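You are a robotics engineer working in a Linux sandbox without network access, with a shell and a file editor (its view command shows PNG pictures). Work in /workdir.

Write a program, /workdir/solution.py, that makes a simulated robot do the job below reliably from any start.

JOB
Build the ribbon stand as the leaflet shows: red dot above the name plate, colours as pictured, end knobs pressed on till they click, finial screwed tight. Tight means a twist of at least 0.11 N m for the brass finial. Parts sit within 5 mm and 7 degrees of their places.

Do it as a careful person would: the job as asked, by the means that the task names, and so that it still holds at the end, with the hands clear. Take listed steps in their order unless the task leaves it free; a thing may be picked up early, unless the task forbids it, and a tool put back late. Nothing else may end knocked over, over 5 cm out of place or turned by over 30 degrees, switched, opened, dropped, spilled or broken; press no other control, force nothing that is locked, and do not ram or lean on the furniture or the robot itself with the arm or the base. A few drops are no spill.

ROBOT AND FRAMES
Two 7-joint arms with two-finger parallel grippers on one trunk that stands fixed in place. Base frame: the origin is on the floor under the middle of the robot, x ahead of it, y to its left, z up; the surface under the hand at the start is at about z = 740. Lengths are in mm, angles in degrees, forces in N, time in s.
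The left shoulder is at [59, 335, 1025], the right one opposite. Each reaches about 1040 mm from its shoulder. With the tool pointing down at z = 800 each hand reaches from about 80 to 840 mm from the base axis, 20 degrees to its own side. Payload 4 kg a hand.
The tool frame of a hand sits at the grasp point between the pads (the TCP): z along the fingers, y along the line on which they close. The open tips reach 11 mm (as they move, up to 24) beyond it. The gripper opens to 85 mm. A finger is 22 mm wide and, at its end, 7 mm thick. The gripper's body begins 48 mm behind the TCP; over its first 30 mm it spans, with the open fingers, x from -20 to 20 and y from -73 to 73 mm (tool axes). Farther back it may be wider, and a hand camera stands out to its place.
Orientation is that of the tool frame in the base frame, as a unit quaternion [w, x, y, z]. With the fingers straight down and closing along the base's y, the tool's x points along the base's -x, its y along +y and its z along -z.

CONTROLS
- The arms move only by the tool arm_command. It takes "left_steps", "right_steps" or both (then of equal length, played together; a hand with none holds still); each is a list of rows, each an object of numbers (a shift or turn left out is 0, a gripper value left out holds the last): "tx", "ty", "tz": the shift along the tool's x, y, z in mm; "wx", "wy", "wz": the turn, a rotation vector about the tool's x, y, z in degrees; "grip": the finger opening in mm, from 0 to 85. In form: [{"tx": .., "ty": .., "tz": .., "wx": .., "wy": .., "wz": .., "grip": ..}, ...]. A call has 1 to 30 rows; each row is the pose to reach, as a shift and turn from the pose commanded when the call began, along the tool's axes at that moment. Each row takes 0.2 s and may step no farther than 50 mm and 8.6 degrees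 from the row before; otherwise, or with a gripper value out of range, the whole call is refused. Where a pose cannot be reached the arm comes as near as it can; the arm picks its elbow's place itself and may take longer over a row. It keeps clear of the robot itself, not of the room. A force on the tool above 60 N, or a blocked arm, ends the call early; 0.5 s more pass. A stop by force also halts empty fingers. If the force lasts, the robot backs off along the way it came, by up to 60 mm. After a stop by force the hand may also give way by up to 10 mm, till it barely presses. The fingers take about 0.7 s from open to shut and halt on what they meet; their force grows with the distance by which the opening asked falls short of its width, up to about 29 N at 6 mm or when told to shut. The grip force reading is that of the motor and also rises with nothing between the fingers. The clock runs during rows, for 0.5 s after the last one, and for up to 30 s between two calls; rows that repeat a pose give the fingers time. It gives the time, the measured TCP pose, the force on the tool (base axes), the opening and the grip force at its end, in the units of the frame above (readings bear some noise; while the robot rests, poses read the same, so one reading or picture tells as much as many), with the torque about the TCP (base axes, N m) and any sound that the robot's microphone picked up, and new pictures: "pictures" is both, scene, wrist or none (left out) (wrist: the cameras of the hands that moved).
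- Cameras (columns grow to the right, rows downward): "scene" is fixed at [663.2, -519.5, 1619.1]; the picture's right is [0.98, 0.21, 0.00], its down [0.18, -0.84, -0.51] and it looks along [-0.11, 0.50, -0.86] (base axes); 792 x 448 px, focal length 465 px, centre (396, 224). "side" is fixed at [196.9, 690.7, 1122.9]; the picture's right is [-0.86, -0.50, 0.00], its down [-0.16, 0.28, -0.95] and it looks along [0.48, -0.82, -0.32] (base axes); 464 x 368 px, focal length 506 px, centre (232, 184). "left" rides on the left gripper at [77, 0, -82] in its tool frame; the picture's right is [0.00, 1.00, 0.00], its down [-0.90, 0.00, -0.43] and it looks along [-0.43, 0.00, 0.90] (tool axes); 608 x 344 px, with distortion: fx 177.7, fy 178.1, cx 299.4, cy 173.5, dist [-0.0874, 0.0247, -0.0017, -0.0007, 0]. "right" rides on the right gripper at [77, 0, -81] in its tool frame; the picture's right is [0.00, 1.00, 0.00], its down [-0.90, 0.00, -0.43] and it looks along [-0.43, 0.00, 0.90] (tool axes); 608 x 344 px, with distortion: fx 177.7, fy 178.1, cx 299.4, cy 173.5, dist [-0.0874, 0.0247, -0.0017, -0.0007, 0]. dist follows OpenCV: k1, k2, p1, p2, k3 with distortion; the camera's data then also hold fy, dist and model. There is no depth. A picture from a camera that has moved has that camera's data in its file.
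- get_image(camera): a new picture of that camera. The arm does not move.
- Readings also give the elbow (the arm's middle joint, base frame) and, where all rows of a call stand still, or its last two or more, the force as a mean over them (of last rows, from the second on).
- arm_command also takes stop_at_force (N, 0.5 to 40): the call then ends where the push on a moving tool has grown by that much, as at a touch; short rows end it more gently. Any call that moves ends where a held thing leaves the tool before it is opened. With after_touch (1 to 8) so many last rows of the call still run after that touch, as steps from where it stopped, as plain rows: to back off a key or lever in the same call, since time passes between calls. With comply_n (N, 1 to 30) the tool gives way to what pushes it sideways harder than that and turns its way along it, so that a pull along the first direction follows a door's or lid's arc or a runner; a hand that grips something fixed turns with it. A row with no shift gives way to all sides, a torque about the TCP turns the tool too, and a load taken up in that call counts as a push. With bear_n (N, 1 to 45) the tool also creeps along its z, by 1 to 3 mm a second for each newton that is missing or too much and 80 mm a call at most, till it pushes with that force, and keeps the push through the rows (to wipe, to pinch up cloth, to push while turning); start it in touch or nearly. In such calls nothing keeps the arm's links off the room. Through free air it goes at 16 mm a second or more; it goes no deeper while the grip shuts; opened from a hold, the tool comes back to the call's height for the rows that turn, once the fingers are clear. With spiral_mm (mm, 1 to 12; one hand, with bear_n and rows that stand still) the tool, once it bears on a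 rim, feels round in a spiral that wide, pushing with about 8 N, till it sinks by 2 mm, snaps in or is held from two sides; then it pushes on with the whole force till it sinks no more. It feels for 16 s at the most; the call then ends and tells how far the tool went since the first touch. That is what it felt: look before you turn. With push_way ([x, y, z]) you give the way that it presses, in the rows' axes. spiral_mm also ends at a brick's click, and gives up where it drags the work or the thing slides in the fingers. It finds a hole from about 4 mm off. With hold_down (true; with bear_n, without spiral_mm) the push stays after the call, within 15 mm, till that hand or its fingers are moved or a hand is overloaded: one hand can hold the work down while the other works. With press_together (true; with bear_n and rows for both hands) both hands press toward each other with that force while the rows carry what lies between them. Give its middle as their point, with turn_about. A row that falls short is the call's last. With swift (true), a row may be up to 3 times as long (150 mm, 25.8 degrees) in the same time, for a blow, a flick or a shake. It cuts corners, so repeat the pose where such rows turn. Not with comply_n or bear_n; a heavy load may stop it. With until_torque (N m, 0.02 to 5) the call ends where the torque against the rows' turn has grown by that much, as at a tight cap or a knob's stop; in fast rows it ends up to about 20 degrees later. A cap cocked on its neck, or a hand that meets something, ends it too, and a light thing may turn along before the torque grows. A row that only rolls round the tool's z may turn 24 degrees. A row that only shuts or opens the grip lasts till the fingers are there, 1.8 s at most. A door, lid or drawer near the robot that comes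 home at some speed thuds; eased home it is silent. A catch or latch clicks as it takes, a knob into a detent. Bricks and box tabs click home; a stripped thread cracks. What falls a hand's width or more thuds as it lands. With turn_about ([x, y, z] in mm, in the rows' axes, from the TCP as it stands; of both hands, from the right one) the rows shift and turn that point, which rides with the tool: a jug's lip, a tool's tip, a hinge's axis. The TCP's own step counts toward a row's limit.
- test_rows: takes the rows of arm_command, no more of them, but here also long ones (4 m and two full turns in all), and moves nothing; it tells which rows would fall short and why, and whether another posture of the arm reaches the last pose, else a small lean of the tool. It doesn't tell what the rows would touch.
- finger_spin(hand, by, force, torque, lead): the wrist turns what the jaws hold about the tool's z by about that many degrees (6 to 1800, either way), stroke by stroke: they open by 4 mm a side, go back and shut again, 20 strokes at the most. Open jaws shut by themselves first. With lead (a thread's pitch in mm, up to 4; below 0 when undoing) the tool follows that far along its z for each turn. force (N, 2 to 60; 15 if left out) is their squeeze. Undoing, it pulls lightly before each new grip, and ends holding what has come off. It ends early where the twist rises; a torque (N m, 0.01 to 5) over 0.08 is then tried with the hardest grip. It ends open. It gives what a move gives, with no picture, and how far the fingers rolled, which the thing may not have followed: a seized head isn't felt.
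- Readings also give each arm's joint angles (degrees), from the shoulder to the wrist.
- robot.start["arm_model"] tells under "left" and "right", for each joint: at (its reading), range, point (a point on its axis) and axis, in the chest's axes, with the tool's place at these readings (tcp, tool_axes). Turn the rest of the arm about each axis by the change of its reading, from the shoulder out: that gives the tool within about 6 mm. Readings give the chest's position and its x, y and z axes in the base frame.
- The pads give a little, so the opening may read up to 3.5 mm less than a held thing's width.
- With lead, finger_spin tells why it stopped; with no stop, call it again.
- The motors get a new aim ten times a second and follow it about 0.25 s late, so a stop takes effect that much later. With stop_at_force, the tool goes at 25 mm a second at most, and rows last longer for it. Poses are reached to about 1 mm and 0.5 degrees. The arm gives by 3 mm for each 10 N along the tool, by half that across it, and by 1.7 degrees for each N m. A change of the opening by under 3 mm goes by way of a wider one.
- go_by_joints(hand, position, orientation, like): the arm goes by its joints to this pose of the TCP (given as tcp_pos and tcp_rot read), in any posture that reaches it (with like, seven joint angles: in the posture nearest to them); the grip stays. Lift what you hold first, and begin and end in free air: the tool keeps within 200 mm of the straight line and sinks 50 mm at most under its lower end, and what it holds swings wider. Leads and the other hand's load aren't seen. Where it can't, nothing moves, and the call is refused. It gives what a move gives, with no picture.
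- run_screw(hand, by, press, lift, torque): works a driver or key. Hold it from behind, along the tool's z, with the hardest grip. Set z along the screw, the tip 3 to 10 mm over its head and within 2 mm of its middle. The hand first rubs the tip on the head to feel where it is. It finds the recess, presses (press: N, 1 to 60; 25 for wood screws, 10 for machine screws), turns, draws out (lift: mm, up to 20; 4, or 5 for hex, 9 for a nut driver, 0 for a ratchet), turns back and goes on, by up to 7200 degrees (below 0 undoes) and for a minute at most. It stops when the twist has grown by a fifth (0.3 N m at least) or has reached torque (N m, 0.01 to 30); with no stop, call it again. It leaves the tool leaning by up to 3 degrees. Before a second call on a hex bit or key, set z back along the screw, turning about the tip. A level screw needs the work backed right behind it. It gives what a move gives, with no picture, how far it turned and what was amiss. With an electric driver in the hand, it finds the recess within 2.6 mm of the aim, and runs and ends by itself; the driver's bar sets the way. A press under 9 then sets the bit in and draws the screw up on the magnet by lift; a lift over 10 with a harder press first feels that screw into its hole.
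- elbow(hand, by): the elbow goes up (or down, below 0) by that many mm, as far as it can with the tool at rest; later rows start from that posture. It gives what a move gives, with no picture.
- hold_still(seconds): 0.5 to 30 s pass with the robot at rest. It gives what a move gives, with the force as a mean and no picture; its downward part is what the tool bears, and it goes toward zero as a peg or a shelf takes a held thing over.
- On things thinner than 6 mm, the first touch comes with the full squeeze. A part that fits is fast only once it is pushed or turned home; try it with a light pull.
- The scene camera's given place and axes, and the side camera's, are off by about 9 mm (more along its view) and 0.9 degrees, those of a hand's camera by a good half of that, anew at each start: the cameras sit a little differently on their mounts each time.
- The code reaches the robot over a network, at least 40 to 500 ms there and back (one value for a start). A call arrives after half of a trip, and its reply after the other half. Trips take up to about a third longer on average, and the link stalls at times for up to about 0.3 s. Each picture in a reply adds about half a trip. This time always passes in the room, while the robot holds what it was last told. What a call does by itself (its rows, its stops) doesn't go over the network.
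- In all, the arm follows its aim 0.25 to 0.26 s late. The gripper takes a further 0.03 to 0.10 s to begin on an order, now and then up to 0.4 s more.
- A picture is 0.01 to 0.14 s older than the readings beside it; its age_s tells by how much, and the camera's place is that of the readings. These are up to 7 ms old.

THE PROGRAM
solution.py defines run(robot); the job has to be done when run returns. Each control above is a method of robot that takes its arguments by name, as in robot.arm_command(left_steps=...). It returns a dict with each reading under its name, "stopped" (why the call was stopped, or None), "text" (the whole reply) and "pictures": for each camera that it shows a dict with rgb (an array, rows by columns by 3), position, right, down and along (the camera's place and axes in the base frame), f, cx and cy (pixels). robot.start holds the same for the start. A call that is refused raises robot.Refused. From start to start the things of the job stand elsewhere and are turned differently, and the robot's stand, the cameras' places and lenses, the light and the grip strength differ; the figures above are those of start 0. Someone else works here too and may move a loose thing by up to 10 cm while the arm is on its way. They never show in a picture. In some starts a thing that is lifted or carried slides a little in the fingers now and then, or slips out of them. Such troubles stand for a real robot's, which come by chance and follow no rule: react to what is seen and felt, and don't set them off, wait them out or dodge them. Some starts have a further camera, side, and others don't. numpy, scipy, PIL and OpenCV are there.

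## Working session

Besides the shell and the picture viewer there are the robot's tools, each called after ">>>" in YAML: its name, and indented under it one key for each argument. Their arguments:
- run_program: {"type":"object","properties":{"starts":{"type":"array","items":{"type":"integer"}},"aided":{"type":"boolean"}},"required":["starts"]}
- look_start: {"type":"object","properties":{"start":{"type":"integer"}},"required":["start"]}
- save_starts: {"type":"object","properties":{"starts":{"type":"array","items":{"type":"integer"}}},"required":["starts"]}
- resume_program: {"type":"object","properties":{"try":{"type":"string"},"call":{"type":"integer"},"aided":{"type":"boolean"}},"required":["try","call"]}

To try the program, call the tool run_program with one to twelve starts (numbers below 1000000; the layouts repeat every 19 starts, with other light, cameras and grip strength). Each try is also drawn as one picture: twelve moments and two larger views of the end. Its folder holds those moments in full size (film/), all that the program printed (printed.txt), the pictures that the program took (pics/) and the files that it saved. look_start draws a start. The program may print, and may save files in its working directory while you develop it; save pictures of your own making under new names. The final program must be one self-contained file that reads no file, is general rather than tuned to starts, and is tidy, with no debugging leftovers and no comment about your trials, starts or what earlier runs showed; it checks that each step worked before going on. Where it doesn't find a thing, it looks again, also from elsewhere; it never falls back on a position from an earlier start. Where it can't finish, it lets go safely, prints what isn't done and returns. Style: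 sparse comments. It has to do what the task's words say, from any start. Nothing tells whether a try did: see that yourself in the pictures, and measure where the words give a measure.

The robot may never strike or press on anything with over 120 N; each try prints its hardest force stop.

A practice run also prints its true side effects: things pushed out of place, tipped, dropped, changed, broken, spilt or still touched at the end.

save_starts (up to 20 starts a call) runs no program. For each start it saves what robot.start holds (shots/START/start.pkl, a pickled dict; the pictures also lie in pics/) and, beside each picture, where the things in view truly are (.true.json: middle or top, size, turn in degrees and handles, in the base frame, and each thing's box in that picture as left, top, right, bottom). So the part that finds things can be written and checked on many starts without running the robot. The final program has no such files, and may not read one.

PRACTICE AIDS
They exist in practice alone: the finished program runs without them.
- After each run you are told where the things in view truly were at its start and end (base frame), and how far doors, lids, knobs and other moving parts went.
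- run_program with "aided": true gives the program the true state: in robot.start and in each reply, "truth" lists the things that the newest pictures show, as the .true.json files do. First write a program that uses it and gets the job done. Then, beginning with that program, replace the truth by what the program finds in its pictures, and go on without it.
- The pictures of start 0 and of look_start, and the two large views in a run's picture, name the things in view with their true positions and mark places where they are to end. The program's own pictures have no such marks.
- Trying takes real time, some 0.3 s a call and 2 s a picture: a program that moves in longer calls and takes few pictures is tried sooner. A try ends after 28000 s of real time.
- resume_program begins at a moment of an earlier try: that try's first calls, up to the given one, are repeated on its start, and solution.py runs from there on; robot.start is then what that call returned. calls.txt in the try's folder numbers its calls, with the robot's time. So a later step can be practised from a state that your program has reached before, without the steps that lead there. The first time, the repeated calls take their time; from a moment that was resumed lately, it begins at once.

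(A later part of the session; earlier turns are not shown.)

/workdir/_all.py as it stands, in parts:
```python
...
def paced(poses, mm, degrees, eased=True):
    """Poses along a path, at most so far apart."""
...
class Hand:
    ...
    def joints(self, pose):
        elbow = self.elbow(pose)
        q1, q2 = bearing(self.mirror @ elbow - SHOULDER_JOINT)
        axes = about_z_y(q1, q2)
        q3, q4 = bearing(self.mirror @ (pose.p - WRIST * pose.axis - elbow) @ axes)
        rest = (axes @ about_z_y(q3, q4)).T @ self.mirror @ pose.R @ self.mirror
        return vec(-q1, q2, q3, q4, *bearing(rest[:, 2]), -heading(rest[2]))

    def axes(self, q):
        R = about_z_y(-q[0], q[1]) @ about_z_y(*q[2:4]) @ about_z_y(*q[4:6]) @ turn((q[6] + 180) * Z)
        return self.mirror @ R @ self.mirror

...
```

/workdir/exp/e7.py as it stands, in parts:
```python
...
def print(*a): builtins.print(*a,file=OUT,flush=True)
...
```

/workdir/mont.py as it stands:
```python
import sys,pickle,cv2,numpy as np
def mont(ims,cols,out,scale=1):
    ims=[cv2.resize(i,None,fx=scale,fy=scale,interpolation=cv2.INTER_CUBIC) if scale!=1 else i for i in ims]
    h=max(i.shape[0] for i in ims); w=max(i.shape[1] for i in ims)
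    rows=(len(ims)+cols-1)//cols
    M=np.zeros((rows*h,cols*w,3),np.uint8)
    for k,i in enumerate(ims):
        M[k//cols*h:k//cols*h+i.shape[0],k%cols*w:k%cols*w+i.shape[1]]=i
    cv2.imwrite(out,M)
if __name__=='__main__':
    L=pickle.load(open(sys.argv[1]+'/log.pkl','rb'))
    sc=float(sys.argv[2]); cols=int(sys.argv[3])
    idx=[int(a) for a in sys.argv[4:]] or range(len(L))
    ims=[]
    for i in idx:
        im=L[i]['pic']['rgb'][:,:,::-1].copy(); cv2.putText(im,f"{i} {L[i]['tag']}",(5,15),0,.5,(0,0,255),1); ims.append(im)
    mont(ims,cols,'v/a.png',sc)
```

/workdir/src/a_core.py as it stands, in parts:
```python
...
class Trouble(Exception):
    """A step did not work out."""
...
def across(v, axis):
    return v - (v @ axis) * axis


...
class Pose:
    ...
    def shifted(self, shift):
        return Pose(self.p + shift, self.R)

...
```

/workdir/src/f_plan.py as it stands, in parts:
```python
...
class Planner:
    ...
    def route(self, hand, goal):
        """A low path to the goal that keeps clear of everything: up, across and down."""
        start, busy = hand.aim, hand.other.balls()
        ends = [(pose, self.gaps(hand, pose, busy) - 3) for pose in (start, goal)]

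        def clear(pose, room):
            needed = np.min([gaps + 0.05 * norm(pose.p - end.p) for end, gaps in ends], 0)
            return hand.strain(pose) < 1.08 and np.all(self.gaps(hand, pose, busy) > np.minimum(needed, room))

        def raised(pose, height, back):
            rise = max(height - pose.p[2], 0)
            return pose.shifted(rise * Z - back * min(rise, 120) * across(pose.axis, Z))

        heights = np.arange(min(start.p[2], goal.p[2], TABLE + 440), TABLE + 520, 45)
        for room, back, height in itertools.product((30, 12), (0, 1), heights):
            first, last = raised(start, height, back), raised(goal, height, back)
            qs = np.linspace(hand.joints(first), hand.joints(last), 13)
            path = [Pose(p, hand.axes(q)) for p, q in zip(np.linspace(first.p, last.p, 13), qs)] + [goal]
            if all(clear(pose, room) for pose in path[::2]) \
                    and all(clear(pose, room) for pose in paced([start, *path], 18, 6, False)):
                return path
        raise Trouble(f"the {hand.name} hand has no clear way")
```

```bash
cd /workdir && cat src/g_job.py; cat mock.py; cat dev.py; cat r.sh
```

```text
# ---------------------------------------------------------------- the job

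class Slot:
    """A part's place on the stand: its pose on the host, and how far the part slides into it."""

    def __init__(self, name, shape, host, seat, lead, colour=None):
        self.name, self.shape, self.host, self.seat = name, shape, host, seat
        self.lead, self.colour = lead, colour
        self.part, self.done = None, False

    @property
    def pose(self):
        return self.host.part.pose @ self.seat


class Builder:
    PARK = (400, 450, 1110, 90, 0)
    SURVEY = ((480, 420, 1060, 90, 20), (500, 180, 1050, 180, 25), (500, 20, 1050, 255, -10),
              (480, 130, 1050, 10, 10), (480, 200, 1050, 90, 50))

    def __init__(self, robot):
        readings = dict(robot.start)
        self.hands = [Hand(robot, readings, name) for name in ("left", "right")]
        self.hands[0].other, self.hands[1].other = self.hands[::-1]
        self.scene = Scene()
        self.planner = Planner(self.scene, self.hands)
        self.foot = Slot("foot", FOOT, None, None, 0)
        self.post = Slot("post", POST, self.foot, Pose(PLATE * Z), SOCKET - PLATE)
        self.finial = Slot("finial", FINIAL, self.post, Pose((POST_TOP + 6) * Z), 5)
        arms, spools, knobs = [], [], []
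        for colour, side, height in PEGS:
            hole = Pose((side * (20 - TENON), 0, height), turn(side * 90 * Y))
            arms.append(Slot(f"arm for the {colour} spool", ARM, self.post, hole, TENON))
            spools.append(Slot(f"{colour} spool", SPOOL, arms[-1], Pose(TENON * Z), ARM.length - TENON, colour))
            knobs.append(Slot(f"knob for the {colour} spool", KNOB, arms[-1], Pose(SHOULDER * Z), ARM.length - SHOULDER))
        self.slots = [self.foot, self.post, self.finial, *arms[::-1], *spools, *knobs]

    # ---- getting about and looking

    def travel(self, hand, goal):
        if max(hand.pose.apart(goal)) < 2:
            return
        if norm(hand.elbow(hand.pose) - hand.readings[f"{hand.name}_elbow"]) > 70 \
                and self.planner.gaps(hand, hand.pose, hand.other.balls()).min() > 25:
            hand.go_by_joints(hand.aim)
        hand.move(*self.planner.route(hand, goal), mm=25 if hand.load else 40)

    def park(self, hand):
        self.travel(hand, hand.station(*self.PARK))

    def look(self, hand):
        view = hand.look()
        self.scene.balance(view)
        return view

    def survey(self, stations, shift=(0, 0, 0)):
        views = []
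        for hand in self.hands:
            self.park(hand.other)
            for station in stations:
                self.travel(hand, hand.station(*station).shifted(shift))
                views.append(self.look(hand))
        return views

    def begin(self):
        for hand in self.hands:
            hand.shift(max(self.PARK[2] - hand.pose.p[2], 0) * Z, 40)
        for hand in sorted(self.hands, key=lambda hand: -abs(hand.pose.p[1])):
            hand.go_by_joints(hand.station(*self.PARK))
        for shift in ((0, 0, 0), (40, 0, 10), (-40, 0, 10)):
            self.scene.things = []
            try:
                return self.scene.take_stock(self.survey(self.SURVEY, shift))
            except Trouble as trouble:
                print(f"Looking again: {trouble}.")
        raise Trouble("the kit was not all found")

    def confirm(self, things, free, views, reaches=(5, 3, 2, 1.5), least=0.4):
        """Refits things that move as one; if the first is not there, leaves them and says so."""
        before = [thing.pose for thing in things]
        fit([(things, free)], views, self.scene.things, reaches)
        if agreement(things[0], views, self.scene.things) > least:
            return True
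        for thing, pose in zip(things, before):
            thing.pose = pose
        return False

    def riders(self, thing):
        """A thing and all that it carries."""
        if thing.shape is HOLDER:
            return [thing] + [arm for arm in self.scene.all(ARM) if thing.distance(arm.pose.p) < 0]
        return [thing] + [rider for slot in self.slots if slot.part and slot.host and slot.host.part is thing
                          for rider in self.riders(slot.part)]

    def close_views(self, target, count):
        views = []
        hand = self.hands[bool(target[1] < 0)]
        self.park(hand.other)
        for side in (90, -90, 180, 0)[:count]:
            ways = [distance * turn((side + more) * Z) @ vec(cos(up), 0, sin(up))
                    for up, distance in ((55, 210), (70, 240), (70, 380)) for more in (0, 35, -35)]
            pose = self.planner.vantage(hand, target, ways)
            if pose:
                self.travel(hand, pose)
                views.append(self.look(hand))
        return views

    def refind(self, thing, views):
        """Searches the table for a thing that is no longer where it was."""
        riders = self.riders(thing)
        others = self.scene.besides(*riders)
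        search = Search(views, [other for other in others if other.shape not in (FOOT, HOLDER)], *self.scene.table.bounds)
        for found in self.scene.find(search, thing.shape, thing.shape.rests, others):
            if thing.shape is HOLDER:
                found.pose.R = turn(wrap(heading((thing.pose.R.T @ found.pose.R)[:, 0]), 90) * Z) @ thing.pose.R
            moved = found.pose @ thing.pose.inverse()
            for rider in riders:
                rider.pose = moved @ rider.pose
            return True
        return False

    def review(self, lost=None):
        """Looks the table over and brings the scene up to date."""
        views, missing = [], []
        for stations in (self.SURVEY[1::3], self.SURVEY[:1] + self.SURVEY[2:4]):
            views += self.survey(stations, 20 * Z)
            carried = [rider for thing in self.scene.things for rider in self.riders(thing)[1:]]
            missing = [thing for thing in self.scene.besides(*carried)
                       if not self.confirm(self.riders(thing), resting(thing), views, (3, 2, 1.5))
                       and not self.refind(thing, views)]
            if not missing:
                break
        if lost in missing:
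            raise Trouble(f"the {lost} is not to be found")
        if lost and lost not in carried and (lost.shape is KNOB or not lost.upright):
            face(lost, self.close_views(lost.middle, 3), self.scene.things)

    # ---- handling

    def pick_up(self, move):
        hand, part = move.hand, move.part
        self.park(hand.other)
        hand.grip(move.grip.opening)
        self.travel(hand, move.pick.shifted(Planner.HOVER * Z))
        part.pose = move.start
        views = [self.look(hand)]
        if not self.confirm([part], resting(part), views):
            raise Lost(part, "is not where it was")
        tool = part.pose @ move.start.inverse() @ move.pick
        hand.move(tool.shifted(45 * Z), mm=15)
        if hand.feel(tool, force=6, mm=4.5):
            hand.move(tool.shifted(Planner.HOVER * Z), mm=15)
            raise Lost(part, "could not be reached")
        hand.grip(0)
        if not -4.5 < hand.opening - move.grip.width < 3:
            hand.grip(move.grip.opening)
            hand.shift(Planner.HOVER * Z)
            raise Lost(part, "was not between the fingers")
        hand.load, hand.width = part, hand.opening
        hand.hold = self.squared(hand.pose.inverse() @ part.pose, part.shape)
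        hand.shift(Planner.HOVER * Z, 8)

    @staticmethod
    def squared(hold, shape):
        """The pose in the tool frame into which the pads push a part."""
        if shape.round:
            R = swing(hold.axis, across(hold.axis, Y))
        else:
            side = hold.R[:, np.abs(hold.R[1]).argmax()]
            R = swing(side * np.sign(side[1]), Y)
        hold = hold.turned(R, np.zeros(3))
        return hold.shifted(-hold.p[1] * Y)

    def check_hold(self, hand, views):
        """Sees how the part sits in the fingers, where it may have slid."""
        x, y, z = hand.pose.R.T
        kept, slid = hand.load, hand.load.at(hand.load.pose)
        others = self.scene.besides(kept)
        fit([([kept], freedoms((x, z), (y,), 0.3, 0.4))], views, others, (2, 1.5))
        fit([([slid], freedoms((x, z), (y,), 3, 4))], views, others, (9, 6, 4, 3, 2, 1.5))
        if agreement(slid, views, others) > agreement(kept, views, others) + 0.06:
            kept.pose = slid.pose
        hand.hold = hand.pose.inverse() @ kept.pose

    @staticmethod
    def tool_for(hand, goal, like):
        """The tool pose nearest to like that brings the held part to the goal."""
        if not hand.load.shape.round:
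            return goal @ hand.hold.inverse()
        R = swing(like.R @ hand.hold.axis, goal.axis) @ like.R
        return Pose(goal.p - R @ hand.hold.p, R)

    def set_down(self, hand, goal, like):
        part = hand.load
        self.travel(hand, self.tool_for(hand, goal, like).shifted(Planner.HOVER * Z))
        self.check_hold(hand, [self.look(hand)])
        tool = self.tool_for(hand, goal, like)
        hand.move(tool.shifted(40 * Z), mm=10)
        if not hand.feel(tool.shifted(6 * Z), force=8, mm=4.5):
            hand.feel(tool.shifted(-10 * Z), force=14 if part.shape is FOOT else 3, mm=1.2)
        if norm(part.pose.p - goal.p) > 9:
            hand.shift(50 * Z)
            raise Trouble(f"something is in the way of the {part}")
        hand.let_go(hand.width + 24)
        part.pose = goal
        hand.shift(Planner.HOVER * Z)
        if not self.confirm([part], resting(part), [self.look(hand)]):
            raise Lost(part, "did not stay where it was put")

    def put_aside(self, hand):
        part = hand.load
        self.park(hand.other)
        for goal in self.planner.stopovers(part, part.middle):
            tools = [goal @ Pose(R=turn(roll * Z)) @ hand.hold.inverse()
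                     for roll in (range(0, 360, 15) if part.shape.round else [0])]
            costs = [self.planner.cost(hand, [tool, tool.shifted(Planner.HOVER * Z)], min(hand.width + 24, 85), [part])
                     for tool in [tool.shifted(2 * Z) for tool in tools]]
            if min(costs) < np.inf:
                return self.set_down(hand, goal, tools[np.argmin(costs)])
        raise Trouble(f"there is no place for the {part}")

    # ---- the steps

    def place_foot(self):
        foot = self.scene.one(FOOT)
        for pose in self.planner.site():
            move = pose is not foot.pose and self.planner.carry(foot, foot.pose, pose)
            if move:
                self.pick_up(move)
                self.set_down(move.hand, move.goal, move.put)
            if move or pose is foot.pose:
                self.foot.part = foot
                return
        raise Trouble("there is no room for the stand")

    def fetch(self, slot):
        """Picks up a part for a slot, by way of the table if one hand cannot do it in one go."""
        used = [other.part for other in self.slots]
        hosts = [slot.host.part] if slot.shape in (SPOOL, KNOB) else []
        parts = [part for part in self.scene.all(slot.shape) if part not in used and part.colour == slot.colour]
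        shoulder = SHOULDER_JOINT * (1, np.sign(slot.pose.axis[1]), 1)
        parts.sort(key=lambda part: norm(part.middle - shoulder) - norm(part.middle - shoulder * (1, -1, 1)) / 2)
        for _ in range(3):
            moves = (self.planner.carry(part, part.pose, slot.pose, slot.pose.axis, hosts) for part in parts)
            move = next(filter(None, moves), None)
            if move:
                self.pick_up(move)
                return move
            move = next(filter(None, (self.planner.relay(part, slot.pose, hosts) for part in parts)), None)
            if not move:
                break
            self.pick_up(move)
            self.set_down(move.hand, move.goal, move.put)
        raise Trouble(f"no hand can bring the {slot.name}")

    def watch(self, hand, slot, tool):
        """Brings the free hand's camera to where it sees the slot from the side; tells whether it did."""
        target = slot.pose.out((0, 0, slot.lead + 10))
        front = self.foot.part.pose.R[:, 1] * -np.sign(self.foot.part.pose.R[0, 1])
        ways = [distance * (cos(up) * turn(hand.side * aside * Z) @ front + sin(up) * Z)
                for up, aside, distance in ((25, 0, 210), (25, 18, 210), (38, 0, 220), (38, 18, 220), (38, 10, 270),
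                                            (50, 15, 250), (38, 35, 250), (55, 35, 290))]
        pose = self.planner.vantage(hand.other, target, ways, np.vstack([hand.balls(), hand.balls(tool, 85)]))
        if pose:
            if hand.other.opening < 80:
                hand.other.grip(85)
            self.travel(hand.other, pose)
        return bool(pose)

    def check_stand(self, slot, views):
        if slot is self.post:
            if not self.confirm([self.foot.part], freedoms((X, Y), (Z,), 2, 1), views, least=0.3):
                raise Lost(self.foot.part, "is not where it was")
            return
        sway = np.hstack([freedoms((X, Y), (X, Y), 2, 0.5), freedoms((Z,), (Z,), 0.15, 0.3)])
        if not self.confirm(self.riders(self.post.part), sway, views, least=0.3):
            raise Lost(self.foot.part, "is not where it was")
        if slot.host.shape is ARM:
            self.check_seat(slot.host, views)

    def check_seat(self, slot, views):
        """How far a part stands out from its seat, or None if it is not seen there."""
        x, y, z = slot.part.pose.R.T
        play = np.hstack([freedoms((x, y), (x, y), 0.5, 1), freedoms((z,), (), 2)])
        if self.confirm(self.riders(slot.part), play, views, (4, 3, 2, 1.5), 0.3):
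            return slot.pose.into(slot.part.pose.p)[2]
        return None

    def mouth(self, slot, gap):
        """The part's pose in line with its slot, a gap short of touching."""
        home = self.home(slot)
        return Pose(slot.pose.out((0, 0, slot.lead)) + gap * home.axis, home.R)

    @staticmethod
    def home(slot):
        return slot.host.pose @ slot.seat if slot.host.shape is ARM else slot.pose

    def push_home(self, hand, slot):
        """Slides the held part in; tells whether it went all the way."""
        home = self.home(slot)
        level = abs(home.axis[2]) < 0.5
        tool = self.tool_for(hand, home, hand.aim).shifted(0.6 * Z * level)
        hand.sounds = ""
        for force in (4, 3):
            hand.feel(*[tool][:int(home.into(hand.load.pose.p)[2] > 3)], tool.shifted(-12 * home.axis), force=force, mm=1.5)
            if slot.shape is KNOB:
                if "snap" in hand.sounds or "click" in hand.sounds:
                    return True
            elif home.into(hand.load.pose.p)[2] < 2.5:
                if slot.shape is SPOOL:
                    hand.move(tool.shifted(2 * home.axis), mm=2)
                return True
        return False

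    def insert(self, slot):
        move = self.fetch(slot)
        hand, part, way = move.hand, move.part, self.home(slot).axis
        off_axis = across(move.put.out(CAMERA) - slot.pose.p, way)
        peek = -unit(off_axis) * 35 * (norm(off_axis) < 50)
        self.travel(hand, self.tool_for(hand, self.mouth(slot, 25), move.put).shifted(peek))
        eyes = [hand, hand.other] if self.watch(hand, slot, move.put) else [hand]
        for nudge in ((0, 0), (0, 0), (1.3, 0), (-1.3, 0), (0, 1.3), (0, -1.3)):
            views = [self.look(eye) for eye in eyes]
            self.check_stand(slot, views)
            self.check_hold(hand, views)
            aside = slot.pose.R[:, :2] @ nudge
            hand.move(*[self.tool_for(hand, self.mouth(slot, gap), move.put).shifted(aside) for gap in (18, 5)], mm=8)
            if self.push_home(hand, slot):
                break
            hand.shift(((self.mouth(slot, 25).p - part.pose.p) @ way) * way, 4)
            hand.shift(peek)
        else:
            raise Trouble(f"the {slot.name} does not go on")
        hand.let_go(move.grip.opening)
        slot.part, part.pose = part, slot.pose
        hand.shift(Planner.HOVER * way, 10)
        views = [self.look(eye) for eye in eyes]
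        self.check_stand(slot, views)
        if self.check_seat(slot, views) is None:
            slot.part = None
            raise Lost(part, "did not stay on")

    def screw_finial(self):
        finial, grip = self.finial.part, GRIPS[FINIAL][0]
        seat = Pose(finial.pose.p, self.post.part.pose.R)
        _, hand, tool = min(((cost + norm(hand.pose.p - tool.p) / 300 + hand.pose.apart(tool)[1] / 200, hand, tool)
                             for hand in self.hands
                             for cost, tool in zip(self.planner.visit_costs(hand, grip, finial, seat, Z), grip.tools(seat))),
                            key=lambda option: option[0])
        self.park(hand.other)
        self.travel(hand, tool.shifted(Planner.HOVER * Z))
        if hand.feel(tool, force=6, mm=4.5):
            hand.shift(Planner.HOVER * Z)
            raise Trouble("the finial could not be reached")
        tight = False
        for _ in range(6):
            stopped = hand.act(hand.aim, "finger_spin", hand=hand.name, by=720, force=20, torque=0.2, lead=1)
            if stopped:
                tight = "rose to the torque" in stopped
                break
        hand.let_go(grip.opening)
        hand.shift(Planner.HOVER * Z, 10)
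        if not tight:
            raise Trouble("the finial did not come tight")
        self.finial.seat = Pose(POST_TOP * Z)
        finial.pose = self.finial.pose

    def do(self, slot):
        if slot is self.foot:
            self.place_foot()
        elif not slot.part:
            self.insert(slot)
        if slot is self.finial:
            self.screw_finial()
        slot.done = True

    def build(self):
        self.begin()
        for slot in self.slots:
            lost = None
            for attempt in range(5):
                try:
                    if attempt:
                        for hand in self.hands:
                            if hand.load:
                                self.put_aside(hand)
                        self.review(lost)
                    self.do(slot)
                    break
                except Trouble as trouble:
                    print(f"At the {slot.name}: {trouble}.")
                    lost = getattr(trouble, "thing", None)
            else:
                return

    def leave(self):
        for hand in self.hands:
            try:
                if hand.load:
                    self.put_aside(hand)
                self.park(hand)
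            except Trouble as trouble:
                print(f"While leaving: {trouble}.")


def run(robot):
    builder = Builder(robot)
    try:
        builder.build()
    except Trouble as trouble:
        print(f"Stopped: {trouble}.")
    builder.leave()
    undone = [slot.name for slot in builder.slots if not slot.done]
    print(f"Not done: {', '.join(undone)}." if undone else "The ribbon stand is built.")
from dev import *
import json
class Mock:
    class Refused(Exception): pass
    def __init__(s,k):
        s.start=pickle.load(open(f'shots/{k}/start.pkl','rb')); s.r={k:v for k,v in s.start.items() if k!='pictures'}
        T={}
        for f in glob.glob(f'shots/{k}/pics/*.true.json'):
            j=json.load(open(f))
            for t in (j if isinstance(j,list) else j['things']): T[t['name'],tuple(t['centre'])]=t
        s.P={h:tcp(s.r,h) for h in('left','right')}; s.t=0; s.calls=0; s.pics=0; s.log=[]
    def put(s,h,p):
        s.P[h]=p; q=Rotation.from_matrix(p.R).as_quat(); s.r[h+'_tcp_pos']=p.p; s.r[h+'_tcp_rot']=[q[3],*q[:3]]
        s.r[h+'_elbow']=s.b.hands[h=='right'].elbow(p)
    def rep(s,stopped=None): s.calls+=1; return {**s.r,'stopped':stopped,'text':'heard: snap'}
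    def arm_command(s,left_steps=None,right_steps=None,stop_at_force=None,**k):
        h='left' if left_steps else 'right'; rows=left_steps or right_steps; p0=s.P[h]; s.t+=.2*len(rows)+.8
        for r in rows:
            s.put(h,p0@Pose([r.get(k,0) for k in('tx','ty','tz')],turn([r.get(k,0) for k in('wx','wy','wz')])))
            if 'grip' in r: s.r[h+'_grip_width']=r['grip'] or s.width
            H=s.b.hands[h=='right']
            if stop_at_force and H.load and H.load.at(s.P[h]@H.hold).balls[:,2].min()<739.5: return s.rep('force')
        return s.rep()
    def go_by_joints(s,hand,position,orientation,like):
        s.put(hand,tcp({'a_tcp_pos':position,'a_tcp_rot':orientation},'a')); s.t+=6; return s.rep()
    def finger_spin(s,**k): return s.rep('the twist at the wrist rose to the torque asked for')
    def hold_still(s,**k): return s.rep()
def scenes():
    try: return pickle.load(open('scenes.pkl','rb'))
    except Exception: pass
    out={}
    for d in SETS:
        V,T,m,lf=dataset(d); S=Scene()
        for v in V: S.balance(v)
        S.take_stock(V); out[int(d[-2:])%19]=(S.table.pose.p,S.table.half,[(t.shape.name,t.pose.p,t.pose.R,t.colour) for t in S.things])
    pickle.dump(out,open('scenes.pkl','wb')); return out
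BY={s.name:s for s in(FOOT,POST,HOLDER,LEAFLET,ARM,SPOOL,KNOB,FINIAL)}
class B(Builder):
    def look(s,hand): hand.robot.pics+=1; return None
    def confirm(s,*a,**k): return True
    def check_hold(s,*a): pass
    def pick_up(s,m):
        r=m.hand.robot; r.width=m.grip.width
        r.log.append('%s%s%d'%(m.hand.name[0].upper(),m.part.shape.name[:2],GRIPS[m.part.shape].index(m.grip))); super().pick_up(m)
    def set_down(s,hand,goal,like):
        hand.robot.log.append('v'+('(%d,%d,%d)'%(*goal.p[:2],heading(goal.R[:,0])) if hand.load.shape is FOOT else '')); super().set_down(hand,goal,like)
    def watch(s,hand,slot,tool):
        ok=super().watch(hand,slot,tool); d=hand.other.pose.out(CAMERA)-slot.pose.out((0,0,slot.lead+10))
        if not ok or d[2]>150 : hand.robot.log.append('w%d'%(90-bearing(d)[1]) if ok else 'NOWATCH')
        return ok
def play(k,change=None):
    r=Mock(k); b=r.b=B(r); p,half,things=scenes()[k]
    def stock(v):
        b.scene.table=Table(p[:2],2*half,0); b.scene.things=[Thing(BY[n],Pose(p,R),c) for n,p,R,c in things]
        if change: change(b)
    b.scene.take_stock=stock
    t0=time.process_time(); b.build(); b.leave()
    print(k,'OK' if all(s.done for s in b.slots) else 'FAIL','cpu %.0f sim %.0f calls %d pics %d'%(time.process_time()-t0,r.t,r.calls,r.pics),' '.join(r.log),flush=True)
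if __name__=='__main__':
    for k in ([int(a) for a in sys.argv[2:]] or sorted(scenes())[int(sys.argv[1])::2]): play(k)
import glob,pickle,sys,time
SRC=''.join(open(f).read() for f in sorted(glob.glob('/workdir/src/*.py')))
open('/workdir/_all.py','w').write(SRC)
from _all import *
import _all
from mont import mont
np.set_printoptions(precision=2,suppress=True,linewidth=200)
SH={'foot':FOOT,'post':POST,'spool arm':ARM,'ribbon spool':SPOOL,'knob':KNOB,'finial':FINIAL,'holder':HOLDER}
NAME={id(v):k for k,v in SH.items()}
def true_things(T):
    out=[]
    for t in T:
        for k,s in SH.items():
            if k in t['name'] and t['tilt']<3:
                th=Thing(s,Pose(vec(*t['centre'][:2],t['foot_top_z'][0]),turn(t['yaw']*Z)),t['name'].split()[1] if s is SPOOL else None); out.append(th)
    return out
def tcp(st,h):
    q=st[h+'_tcp_rot']; return Pose(st[h+'_tcp_pos'],Rotation.from_quat([q[1],q[2],q[3],q[0]]).as_matrix())
def mkview(e,mounts):
    v=View(e['pic'],mounts[e['cam']],[gripper(tcp(e['state'],h),e['state'][h+'_grip_width']) for h in('left','right')],tcp(e['state'],e['cam']) if e['cam'] in('left','right') else None); v.raw=e['pic']['rgb']; return v
def overlay(v,things,sc=2,box=None,others=None,col=(0,0,255)):
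    im=cv2.resize(getattr(v,'raw',v.rgb).astype(np.uint8)[:,:,::-1],None,fx=sc,fy=sc,interpolation=cv2.INTER_CUBIC)
    for t in things:
        P,uv,n=v.edges(t,things if others is None else others)
        for p in uv: cv2.circle(im,tuple(np.int32(((p+.5)*sc-.5)*16)),12,col,-1,cv2.LINE_AA,4)
    if box is not None:
        b=np.int32(np.maximum(np.array(box),0)*sc); im=im[b[1]:b[3],b[0]:b[2]]
    return im
def around(v,p,r):
    c=v.project(np.asarray(p,float)); return (c[0]-r,c[1]-r,c[0]+r,c[1]+r)
def ortho(v,pose,u,w,ur,wr,o,sc=4,grid=10):
    a,b=np.meshgrid(np.arange(ur[0],ur[1],1/sc),np.arange(wr[1],wr[0],-1/sc))
    im=sample(v.raw.astype(np.float32),v.project(pose.out(o+a[...,None]*u+b[...,None]*w))).astype(np.uint8)[:,:,::-1].copy()
    for x in np.arange(np.ceil(ur[0]/grid)*grid,ur[1],grid):
        for y in np.arange(np.ceil(wr[0]/grid)*grid,wr[1],grid):
            c=(int(round((x-ur[0])*sc)),int(round((wr[1]-y)*sc))); cv2.drawMarker(im,c,(255,0,0),0,5,1)
            if x==np.ceil(ur[0]/grid)*grid: cv2.putText(im,str(int(y)),(0,c[1]-2),0,.35,(0,0,255))
    return im
SETS=sorted(glob.glob('/workdir/runs/007_*')+glob.glob('/workdir/runs/009_*'))
def dataset(d):
    L=pickle.load(open(d+'/log.pkl','rb'))
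    mounts={c:Mount() for c in('left','right')}
    T={}
    for e in L:
        for t in e['truth'] or []: T[t['name'],round(t['centre'][0]/1),round(t['centre'][1]/1)]=t
    V=[mkview(e,mounts) for e in L if e['tag']=='survey']
    return V,true_things(T.values()),mounts,[t for t in T.values() if 'leaf' in t['name']]
export OMP_NUM_THREADS=1; (python3 $1 0 > o0 2>&1 & sleep 1; python3 $1 1 > o1 2>&1; wait); cat o0 o1
```

View /workdir/start0/pics/000_scene.png

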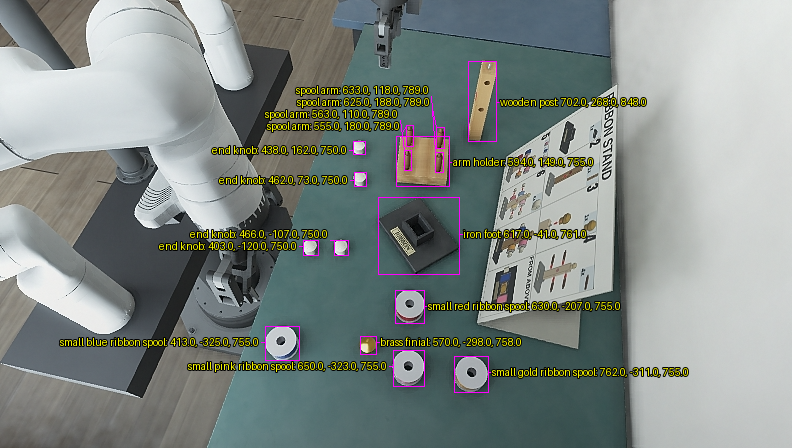

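```bash
cd /workdir && ls runs exp v; cat exp/base0.py | head -120; cat exp/e6.py; ls runs/009_start45; python3 -c "
import pickle
L=pickle.load(open('runs/009_start45/log.pkl','rb'))
print(L[0].keys()); print(L[1]['truth'][:30]); print(L[1]['state'])
"
```

```text
exp:
base0.py
e1.py
e2.py
e3.py
e4.py
e5.py
e6.py
e7.py

runs:
002_start0
003_start13
004_start9
005_start9
006_start9
007_start12
007_start20
007_start21
007_start22
007_start24
007_start27
008_start9
009_start38
009_start42
009_start44
009_start45
009_start47
009_start48
009_start49
009_start51
009_start52
009_start53
009_start54
009_start55

v:
scene0.png
scene1.png
scene2.png
import numpy as np, cv2, pickle, time
from scipy.spatial.transform import Rotation as Rot

def unit(v):
    v=np.asarray(v,float); return v/np.linalg.norm(v)
def rotv(v): return Rot.from_rotvec(np.radians(np.asarray(v,float))).as_matrix()
def logr(R): return np.degrees(Rot.from_matrix(R).as_rotvec())
def rz(a): return rotv([0,0,a])
def ry(a): return rotv([0,a,0])
def rx(a): return rotv([a,0,0])
DOWN=np.diag([-1.,1,-1])
V=lambda *a: np.array(a,float)

class X:
    def __init__(s,robot):
        s.r=robot; s.last=robot.start; s.log=[]; s.truth=robot.start.get('truth')
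    def pose(s,h):
        q=s.last[h+'_tcp_rot']
        return np.array(s.last[h+'_tcp_pos'],float),Rot.from_quat([q[1],q[2],q[3],q[0]]).as_matrix()
    def take(s,rep,tag=''):
        if 'left_tcp_pos' in rep or 'right_tcp_pos' in rep: s.last={**s.last,**rep}
        if rep.get('truth'): s.truth=rep['truth']
        return rep
    def show(s,h,tag=''):
        l=s.last
        print(tag,'t',l['clock'],h,l[h+'_tcp_pos'],'F',l[h+'_contact_force'],'T',l[h+'_torque'],'w',l[h+'_grip_width'],l[h+'_grasp_force'],'q',l[h+'_joint angles'],'stop',l.get('stopped'))
        ex=[x for x in l['text'].split('\n') if not x.startswith(('left_','right_','clock','chest'))]
        if ex: print('    ',ex)
    def rows(s,h,path,grip=None):
        p0,R0=s.pose(h); out=[]
        for p,R in path:
            t=R0.T@(p-p0); w=logr(R0.T@R)
            d=dict(zip(('tx','ty','tz','wx','wy','wz'),map(float,[*t,*w])))
            if grip is not None: d['grip']=grip
            out.append(d)
        return out
    def move(s,h,p,R=None,grip=None,step=40,astep=8,**kw):
        p0,R0=s.pose(h); p=np.asarray(p,float)
        R=R0 if R is None else R
        w=logr(R0.T@R)
        n=int(max(1,np.ceil(np.linalg.norm(p-p0)/step),np.ceil(np.linalg.norm(w)/astep)))
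        path=[(p0+(p-p0)*i/n,R0@rotv(w*i/n)) for i in range(1,n+1)]
        for i in range(0,n,30):
            rep=s.take(s.r.arm_command(**{h+'_steps':s.rows(h,path[i:i+30],grip)},**kw))
            if rep['stopped']: break
        p1,R1=s.pose(h)
        if rep['stopped'] or np.linalg.norm(p1-p)>12: s.show(h,'  short by %s'%np.round(p1-p,1))
        return rep
    def roll(s,h,a):
        n=int(np.ceil(abs(a)/20))
        return s.take(s.r.arm_command(**{h+'_steps':[{'wz':a*i/n} for i in range(1,n+1)]}))
    def cmd(s,h,rows,**kw):
        return s.take(s.r.arm_command(**{h+'_steps':rows},**kw))
    def grip(s,h,g):
        return s.cmd(h,[{'grip':g},{}])
    def joints(s,h,p,R,like=None):
        q=Rot.from_matrix(R).as_quat()
        kw={} if like is None else {'like':list(map(float,like))}
        return s.take(s.r.go_by_joints(hand=h,position=list(map(float,p)),orientation=[float(q[3]),*map(float,q[:3])],**kw))
    def pic(s,cam,tag):
        rep=s.r.get_image(camera=cam)
        if rep.get('truth'): s.truth=rep['truth']
        s.log.append(dict(tag=tag,cam=cam,pic=rep['pictures'][cam],truth=rep.get('truth'),state={k:v for k,v in s.last.items() if k not in('pictures','arm_model','truth')}))
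        return rep
    def find(s,name):
        return [t for t in s.truth if name in t['name']]
    def save(s):
        pickle.dump(s.log,open('log.pkl','wb'))
    def aim(s,h,target,dist,yaw,tilt):
        R=rz(yaw)@ry(-tilt)@DOWN
        c=np.asarray(target,float)-dist*(R@unit([-0.25,0,0.97]))
        s.move(h,c-R@V(77,0,-82),R)

MIR=np.diag([1.,-1,1])
def ik(h,p,R,sw,flip=False):
    if h=='right': p=MIR@p; R=MIR@R@MIR
    S=V(60,330,1025); W=p-309.4*R[:,2]; a,b=420.8,314.3
    d=np.linalg.norm(W-S); u=(W-S)/d
    c=(d*d-a*a-b*b)/(2*a*b)
    if abs(c)>1: return None
    q4=np.degrees(np.arccos(c))
    up=unit(V(0,0,1)-u[2]*u); out=np.cross(up,u)
    k=(a*a-b*b+d*d)/(2*d); r=np.sqrt(a*a-k*k); s=np.radians(sw)
    e=(k*u+r*(np.cos(s)*up+np.sin(s)*out))/a
    q1=-np.degrees(np.arctan2(e[1],e[0])); q2=np.degrees(np.arccos(e[2]))
    M=rz(-q1)@ry(q2); f=M.T@(W-S-a*e); q3=np.degrees(np.arctan2(f[1],f[0]))
    N=(M@rz(q3)@ry(q4)).T@R@rz(180)
    q5,q6,q7=Rot.from_matrix(N).as_euler('ZYZ',degrees=True)
    if flip: q5,q6,q7=(q5+360)%360-180,-q6,(q7+360)%360-180
    return V(q1,q2,q3,q4,q5,q6,q7)
def swivel(x,h):
    p,R=x.pose(h); E=V(*x.last[h+'_elbow'])
    if h=='right': p=MIR@p; R=MIR@R@MIR; E=MIR@E
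    S=V(60,330,1025); W=p-309.4*R[:,2]; u=unit(W-S); up=unit(V(0,0,1)-u[2]*u); out=np.cross(up,u)
    return round(float(np.degrees(np.arctan2((E-S)@out,(E-S)@up))),1)
def ori(yaw,tilt): return rz(yaw)@ry(-tilt)@DOWN
def go(x,h,p,R,sw=15):
    p=np.asarray(p,float); return x.joints(h,p,R,ik(h,p,R,sw))
def tr(x,n,near=None):
    L=x.find(n)
    t=L[0] if near is None else min(L,key=lambda t:np.linalg.norm(np.array(t['centre'])-near))
    return np.array(t['centre']),t
def brief(x,h,tag):
    l=x.last
    ex=[s for s in l['text'].split('\n') if not s.startswith(('left_','right_','clock','chest')) and 'allow a turn' not in s]
    print(tag,l['clock'],l[h+'_tcp_pos'],'F',l[h+'_contact_force'],'T',l[h+'_torque'],'w',l[h+'_grip_width'],l[h+'_grasp_force'],l.get('stopped') or '',ex or '')
def tt(x,n,near=None):
    c,t=tr(x,n,near); print('   TRUE',{k:v for k,v in t.items() if k!='size'})
def fine(x,h,p,R=None):
    x.move(h,p,R,step=15)
    for i in range(2):
        if np.linalg.norm(x.pose(h)[0]-p)>.5: x.move(h,p,R,step=.4)
def lean(yaw,tilt): return ori(yaw,-tilt)
def run(robot):
    x=X(robot)
    for c in robot.start['pictures']:
        x.log.append(dict(tag='start',cam=c,pic=robot.start['pictures'][c],truth=x.truth,state={k:v for k,v in x.last.items() if k not in('pictures','arm_model','truth')}))
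    try:
        for h in('left','right'):
            p=x.pose(h)[0]; x.move(h,V(p[0],p[1],1110))
        go(x,'right',V(380,-380,1130),lean(-90,0),10)
        for h,s in(('left',1),('right',-1)):
            for px,py,pz,yaw,tilt in((480,420,1060,90,20),(500,180,1050,180,25),(500,20,1050,255,-10),(480,130,1050,10,10),(480,200,1050,90,50)):
                try: go(x,h,V(px,s*py,pz),lean(s*yaw,tilt),10)
                except robot.Refused as e: print(e); continue
                x.pic(h,'survey')
            go(x,h,V(380,s*380,1130),lean(s*90,0),10)
        x.pic('scene','s')
    finally:
        x.save()
calls.txt
film
film.png
log.pkl
pics
printed.txt
solution.py
dict_keys(['tag', 'cam', 'pic', 'truth', 'state'])
[{'name': 'iron foot', 'centre': [581.0, 153.0, 761.0], 'size': [150.0, 110.0, 42.0], 'yaw': -84.0, 'tilt': 0, 'foot_top_z': [740.0, 782.0]}, {'name': 'wooden post', 'centre': [404.0, 46.0, 848.0], 'size': [40.0, 28.0, 216.0], 'yaw': 121.0, 'tilt': 0, 'foot_top_z': [740.0, 956.0]}, {'name': 'spool arm', 'centre': [392.0, 313.0, 789.0], 'size': [15.0, 15.0, 82.0], 'yaw': -81.0, 'tilt': 0, 'foot_top_z': [748.0, 830.0]}, {'name': 'small red ribbon spool', 'centre': [516.0, -383.0, 755.0], 'size': [56.0, 56.0, 30.0], 'yaw': -61.0, 'tilt': 0, 'foot_top_z': [740.0, 770.0]}, {'name': 'spool arm', 'centre': [404.0, 244.0, 789.0], 'size': [15.0, 15.0, 82.0], 'yaw': -81.0, 'tilt': 0, 'foot_top_z': [748.0, 830.0]}, {'name': 'small gold ribbon spool', 'centre': [619.0, -367.0, 755.0], 'size': [56.0, 56.0, 30.0], 'yaw': 44.0, 'tilt': 0, 'foot_top_z': [740.0, 770.0]}, {'name': 'spool arm', 'centre': [461.0, 324.0, 789.0], 'size': [15.0, 15.0, 82.0], 'yaw': -81.0, 'tilt': 0, 'foot_top_z': [748.0, 830.0]}, {'name': 'small blue ribbon spool', 'centre': [469.0, -252.0, 755.0],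 'size': [56.0, 56.0, 30.0], 'yaw': -14.0, 'tilt': 0, 'foot_top_z': [740.0, 770.0]}, {'name': 'spool arm', 'centre': [473.0, 255.0, 789.0], 'size': [15.0, 15.0, 82.0], 'yaw': -81.0, 'tilt': 0, 'foot_top_z': [748.0, 830.0]}, {'name': 'small pink ribbon spool', 'centre': [516.0, -32.0, 755.0], 'size': [56.0, 56.0, 30.0], 'yaw': -79.0, 'tilt': 0, 'foot_top_z': [740.0, 770.0]}, {'name': 'brass finial', 'centre': [601.0, -239.0, 758.0], 'size': [30.0, 30.0, 36.0], 'yaw': 148.0, 'tilt': 0, 'foot_top_z': [740.0, 776.0]}, {'name': 'end knob', 'centre': [498.0, 399.0, 750.0], 'size': [28.0, 28.0, 21.0], 'yaw': 67.0, 'tilt': 0, 'foot_top_z': [740.0, 761.0]}, {'name': 'end knob', 'centre': [337.0, 99.0, 750.0], 'size': [28.0, 28.0, 21.0], 'yaw': -116.0, 'tilt': 0, 'foot_top_z': [740.0, 761.0]}, {'name': 'end knob', 'centre': [295.0, 45.0, 750.0], 'size': [28.0, 28.0, 21.0], 'yaw': -23.0, 'tilt': 0, 'foot_top_z': [740.0, 761.0]}, {'name': 'end knob', 'centre': [287.0, -93.0, 750.0], 'size': [28.0, 28.0, 21.0], 'yaw': -128.0, 'tilt': 0, 'foot_top_z': [740.0, 761.0]}, {'name': 'arm holder', 'centre': [433.0, 284.0, 755.0], 'size': [114.0, 114.0, 30.0], 'yaw': -81.0, 'tilt': 0, 'foot_top_z': [740.0, 770.0]}]
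{'stopped': None, 'text': 'clock: 0.0\nleft_tcp_pos: [480.5, 254.1, 1047.9]\nleft_tcp_rot: [0.0, 0.0, 1.0, 0.001]\nleft_contact_force: [0.1, 0.2, -0.5]\nleft_torque: [0.0, 0.01, 0.0]\nleft_grip_width: 85.1\nleft_grasp_force: 0.1\nleft_joint angles: [-27.6, 26.7, -58.7, 84.9, 22.9, 81.2, 148.2]\nleft_elbow: [221.5, 422.6, 1403.7]\nright_tcp_pos: [428.7, -166.1, 1083.4]\nright_tcp_rot: [0.0, 0.0, 1.0, 0.0]\nright_contact_force: [0.3, -0.8, -0.5]\nright_torque: [0.03, 0.0, 0.04]\nright_grip_width: 85.2\nright_grasp_force: 0.1\nright_joint angles: [-8.9, 17.6, -45.0, 84.0, 12.4, 83.5, 143.8]\nright_elbow: [180.8, -355.6, 1428.6]\nchest position: [0.0, -0.1, 1024.7]\nchest axes: [[1.0, 0.0, 0.0], [0.0, 1.0, 0.0], [0.0, 0.0, 1.0]]', 'clock': 0.0, 'left_tcp_pos': [480.5, 254.1, 1047.9], 'left_tcp_rot': [0.0, 0.0, 1.0, 0.001], 'left_contact_force': [0.1, 0.2, -0.5], 'left_torque': [0.0, 0.01, 0.0], 'left_grip_width': 85.1, 'left_grasp_force': 0.1, 'left_joint angles': [-27.6, 26.7, -58.7, 84.9, 22.9, 81.2, 148.2], 'left_elbow': [221.5, 422.6, 1403.7], 'right_tcp_pos': [428.7, -166.1, 1083.4], 'right_tcp_rot': [0.0, 0.0, 1.0, 0.0], 'right_contact_force': [0.3, -0.8, -0.5], 'right_torque': [0.03, 0.0, 0.04], 'right_grip_width': 85.2, 'right_grasp_force': 0.1, 'right_joint angles': [-8.9, 17.6, -45.0, 84.0, 12.4, 83.5, 143.8], 'right_elbow': [180.8, -355.6, 1428.6], 'chest position': [0.0, -0.1, 1024.7], 'chest axes': [[1.0, 0.0, 0.0], [0.0, 1.0, 0.0], [0.0, 0.0, 1.0]]}
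```

```bash
cd /workdir && python3 - <<'E'
s=open('src/f_plan.py').read()
a=s.index('        def raised(pose, height, back):')
b=s.index('        raise Trouble(f"the {hand.name} hand has no clear way")')
s=s[:a]+'''        def passable(path, room):
            return all(clear(pose, room) for pose in path[::2] + paced(path, 18, 6, False))

        def way_out(end, height, room):
            for back in (0, 40, 90):
                out = end.shifted(-back * across(end.axis, Z))
                path = [end, out, out.shifted(max(height - end.p[2], 0) * Z)]
                if passable(path, room):
                    return path
            return None

        heights = np.arange(min(start.p[2], goal.p[2], TABLE + 440), TABLE + 520, 45)
        for room, height in itertools.product((30, 12), heights):
            up = way_out(start, height, room)
            down = up and way_out(goal, height, room)
            if down:
                qs = np.linspace(hand.joints(up[-1]), hand.joints(down[-1]), 13)
                over = [Pose(p, hand.axes(q)) for p, q in zip(np.linspace(up[-1].p, down[-1].p, 13), qs)]
                if passable(over, room):
                    return up[1:2] + over + down[1::-1]
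'''+s[b:]
open('src/f_plan.py','w').write(s)
E
time sh r.sh mock.py
```

```text
At the red spool: the left hand has no clear way.
At the red spool: the left hand has no clear way.
At the red spool: the left hand has no clear way.
At the red spool: the left hand has no clear way.
At the red spool: the left hand has no clear way.
While leaving: the left hand has no clear way.
0 FAIL cpu 3 sim 398 calls 137 pics 46 Lfo0 v(597,-40,-90) Lpo0 Rfi0 Rar0 Lar0 Rar0 Lar0 Lsp0 v
2 OK cpu 4 sim 750 calls 238 pics 80 Lpo0 Rfi0 Lar0 Rar0 Lar0 Rar0 Rsp0 Lsp0 Rsp0 Lsp0 Rkn0 Lkn0 Rkn0 Lkn0
At the finial: the left hand has no clear way.
At the finial: the left hand has no clear way.
At the finial: the left hand has no clear way.
At the finial: the left hand has no clear way.
At the finial: the left hand has no clear way.
4 FAIL cpu 2 sim 230 calls 74 pics 34 Rfo0 v(579,35,-90) Lpo0 Lfi0 Lfi0 Lfi0 Lfi0 Lfi0
At the gold spool: the left hand has no clear way.
At the gold spool: the left hand has no clear way.
At the knob for the blue spool: the right hand has no clear way.
6 OK cpu 6 sim 926 calls 297 pics 101 Rfo0 v(506,15,90) Lpo0 Lfi0 Lar0 Rar0 Lar0 Rar0 Rsp0 Lsp0 Lsp0 v Lsp0 Rsp0 Lsp0 Rkn0 Lkn0 Rkn0 v Rkn0 Lkn0
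At the arm for the red spool: the right hand has no clear way.
At the arm for the red spool: the right hand has no clear way.
At the arm for the red spool: the right hand has no clear way.
At the arm for the red spool: the right hand has no clear way.
At the arm for the red spool: the right hand has no clear way.
8 FAIL cpu 4 sim 535 calls 178 pics 66 Rpo0 Rfi0 Lar0 Rar1 Lar0 Rar1 v Rar1 v Rar1 v Rar1 v Rar1 v
10 OK cpu 4 sim 784 calls 253 pics 83 Lfo0 v(546,25,90) Lpo0 Rfi0 Lar0 Rar0 Lar0 Rar0 Rsp0 Lsp0 Rsp0 Lsp0 Rkn0 Lkn0 Rkn0 Lkn0
At the arm for the gold spool: the right hand has no clear way.
At the arm for the gold spool: the right hand has no clear way.
At the arm for the gold spool: the right hand has no clear way.
At the arm for the gold spool: the right hand has no clear way.
At the arm for the gold spool: the right hand has no clear way.
12 FAIL cpu 4 sim 484 calls 163 pics 61 Lpo0 Lfi0 Rar0 Lar0 Rar0 v Rar0 v Rar0 v Rar0 v Rar0 v
At the gold spool: the left hand has no clear way.
At the gold spool: the left hand has no clear way.
At the gold spool: the left hand has no clear way.
At the gold spool: the left hand has no clear way.
At the gold spool: the left hand has no clear way.
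14 FAIL cpu 5 sim 660 calls 216 pics 76 Lpo0 Rfi0 Lar0 Rar0 Lar1 Rar0 Rsp0 Lsp1 v Lsp1 v Lsp1 v Lsp1 v Lsp1 v
At the gold spool: the left hand has no clear way.
At the gold spool: the left hand has no clear way.
At the gold spool: the left hand has no clear way.
At the gold spool: the left hand has no clear way.
At the gold spool: the left hand has no clear way.
16 FAIL cpu 5 sim 638 calls 213 pics 76 Lpo3 Rfi0 Lar0 Rar0 Lar0 Rar0 Rsp0 Lsp0 v Lsp0 v Lsp0 v Lsp0 v Lsp0 v
At the knob for the pink spool: the left hand has no clear way.
1 OK cpu 5 sim 808 calls 260 pics 87 Lfo0 v(518,65,90) Lpo0 Rfi0 Lar0 Rar0 Lar1 Rar0 Rsp0 Lsp1 Rsp0 Lsp0 Rkn0 Lkn0 Rkn0 Lkn0 Lkn0
At the blue spool: the right hand has no clear way.
At the pink spool: the left hand has no clear way.
At the pink spool: the left hand has no clear way.
At the pink spool: the left hand has no clear way.
At the pink spool: the left hand has no clear way.
At the pink spool: the left hand has no clear way.
3 FAIL cpu 7 sim 771 calls 252 pics 90 Rpo0 Rfi0 Lar0 Rar0 Lar0 Rar0 Rsp0 Rsp3 w54 Rsp0 Rsp0 Lsp0 v Lsp0 v Lsp0 v Lsp0 v Lsp0 v
At the blue spool: the left hand has no clear way.
At the blue spool: the left hand has no clear way.
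At the blue spool: the left hand has no clear way.
At the blue spool: the left hand has no clear way.
At the blue spool: the left hand has no clear way.
5 FAIL cpu 5 sim 603 calls 194 pics 69 Lfo0 v(487,16,-90) Rpo0 Lfi0 Rar0 Lar0 Rar0 Lar0 Lsp0 Rsp0 Lsp0 Lsp0 Lsp0 Lsp0 Lsp0
At the red spool: the left hand has no clear way.
At the red spool: the left hand has no clear way.
At the red spool: the left hand has no clear way.
At the red spool: the left hand has no clear way.
At the red spool: the left hand has no clear way.
7 FAIL cpu 4 sim 605 calls 208 pics 74 Lfo0 v(581,112,-90) Lpo0 Rfi1 Rar0 Lar0 Rar0 Lar0 Lsp0 v Lsp0 v Lsp0 v Lsp0 v Lsp0 v
9 OK cpu 4 sim 750 calls 242 pics 80 Lpo0 Rfi1 Rar0 Lar0 Rar0 Lar0 Lsp0 Rsp0 Lsp0 Rsp0 Lkn0 Rkn0 Lkn0 Rkn0
At the finial: the left hand has no clear way.
At the pink spool: the left hand has no clear way.
At the pink spool: the left hand has no clear way.
At the pink spool: the left hand has no clear way.
At the pink spool: the left hand has no clear way.
At the pink spool: the left hand has no clear way.
11 FAIL cpu 6 sim 774 calls 252 pics 90 Lpo0 Lfi1 Lfi1 Lar0 Rar0 Lar0 Rar0 Rsp0 Lsp0 Rsp0 Lsp0 v Lsp0 v Lsp0 v Lsp0 v Lsp0 v
13 OK cpu 4 sim 788 calls 252 pics 83 Lfo0 v(562,71,-90) Lpo2 Rfi1 Rar0 Lar0 Rar0 Lar0 Lsp0 Rsp0 Lsp0 Rsp0 Lkn0 Rkn0 Lkn0 Rkn0
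15 OK cpu 4 sim 789 calls 251 pics 83 Rfo0 v(493,-43,-90) Lpo0 Rfi1 Rar0 Lar0 Rar0 Lar0 Lsp0 Rsp0 Lsp0 Rsp0 Lkn0 Rkn0 Lkn0 Rkn0
At the gold spool: the left hand has no clear way.
At the gold spool: the left hand has no clear way.
At the gold spool: the left hand has no clear way.
At the gold spool: the left hand has no clear way.
At the gold spool: the left hand has no clear way.
17 FAIL cpu 4 sim 652 calls 221 pics 79 Lfo0 v(595,44,90) Lpo0 Lfi0 Lar0 Rar0 Lar0 Rar0 Rsp0 Lsp0 v Lsp0 v Lsp0 v Lsp0 v Lsp0 v
real	0m44.943s
user	1m22.343s
sys	0m0.165s
```

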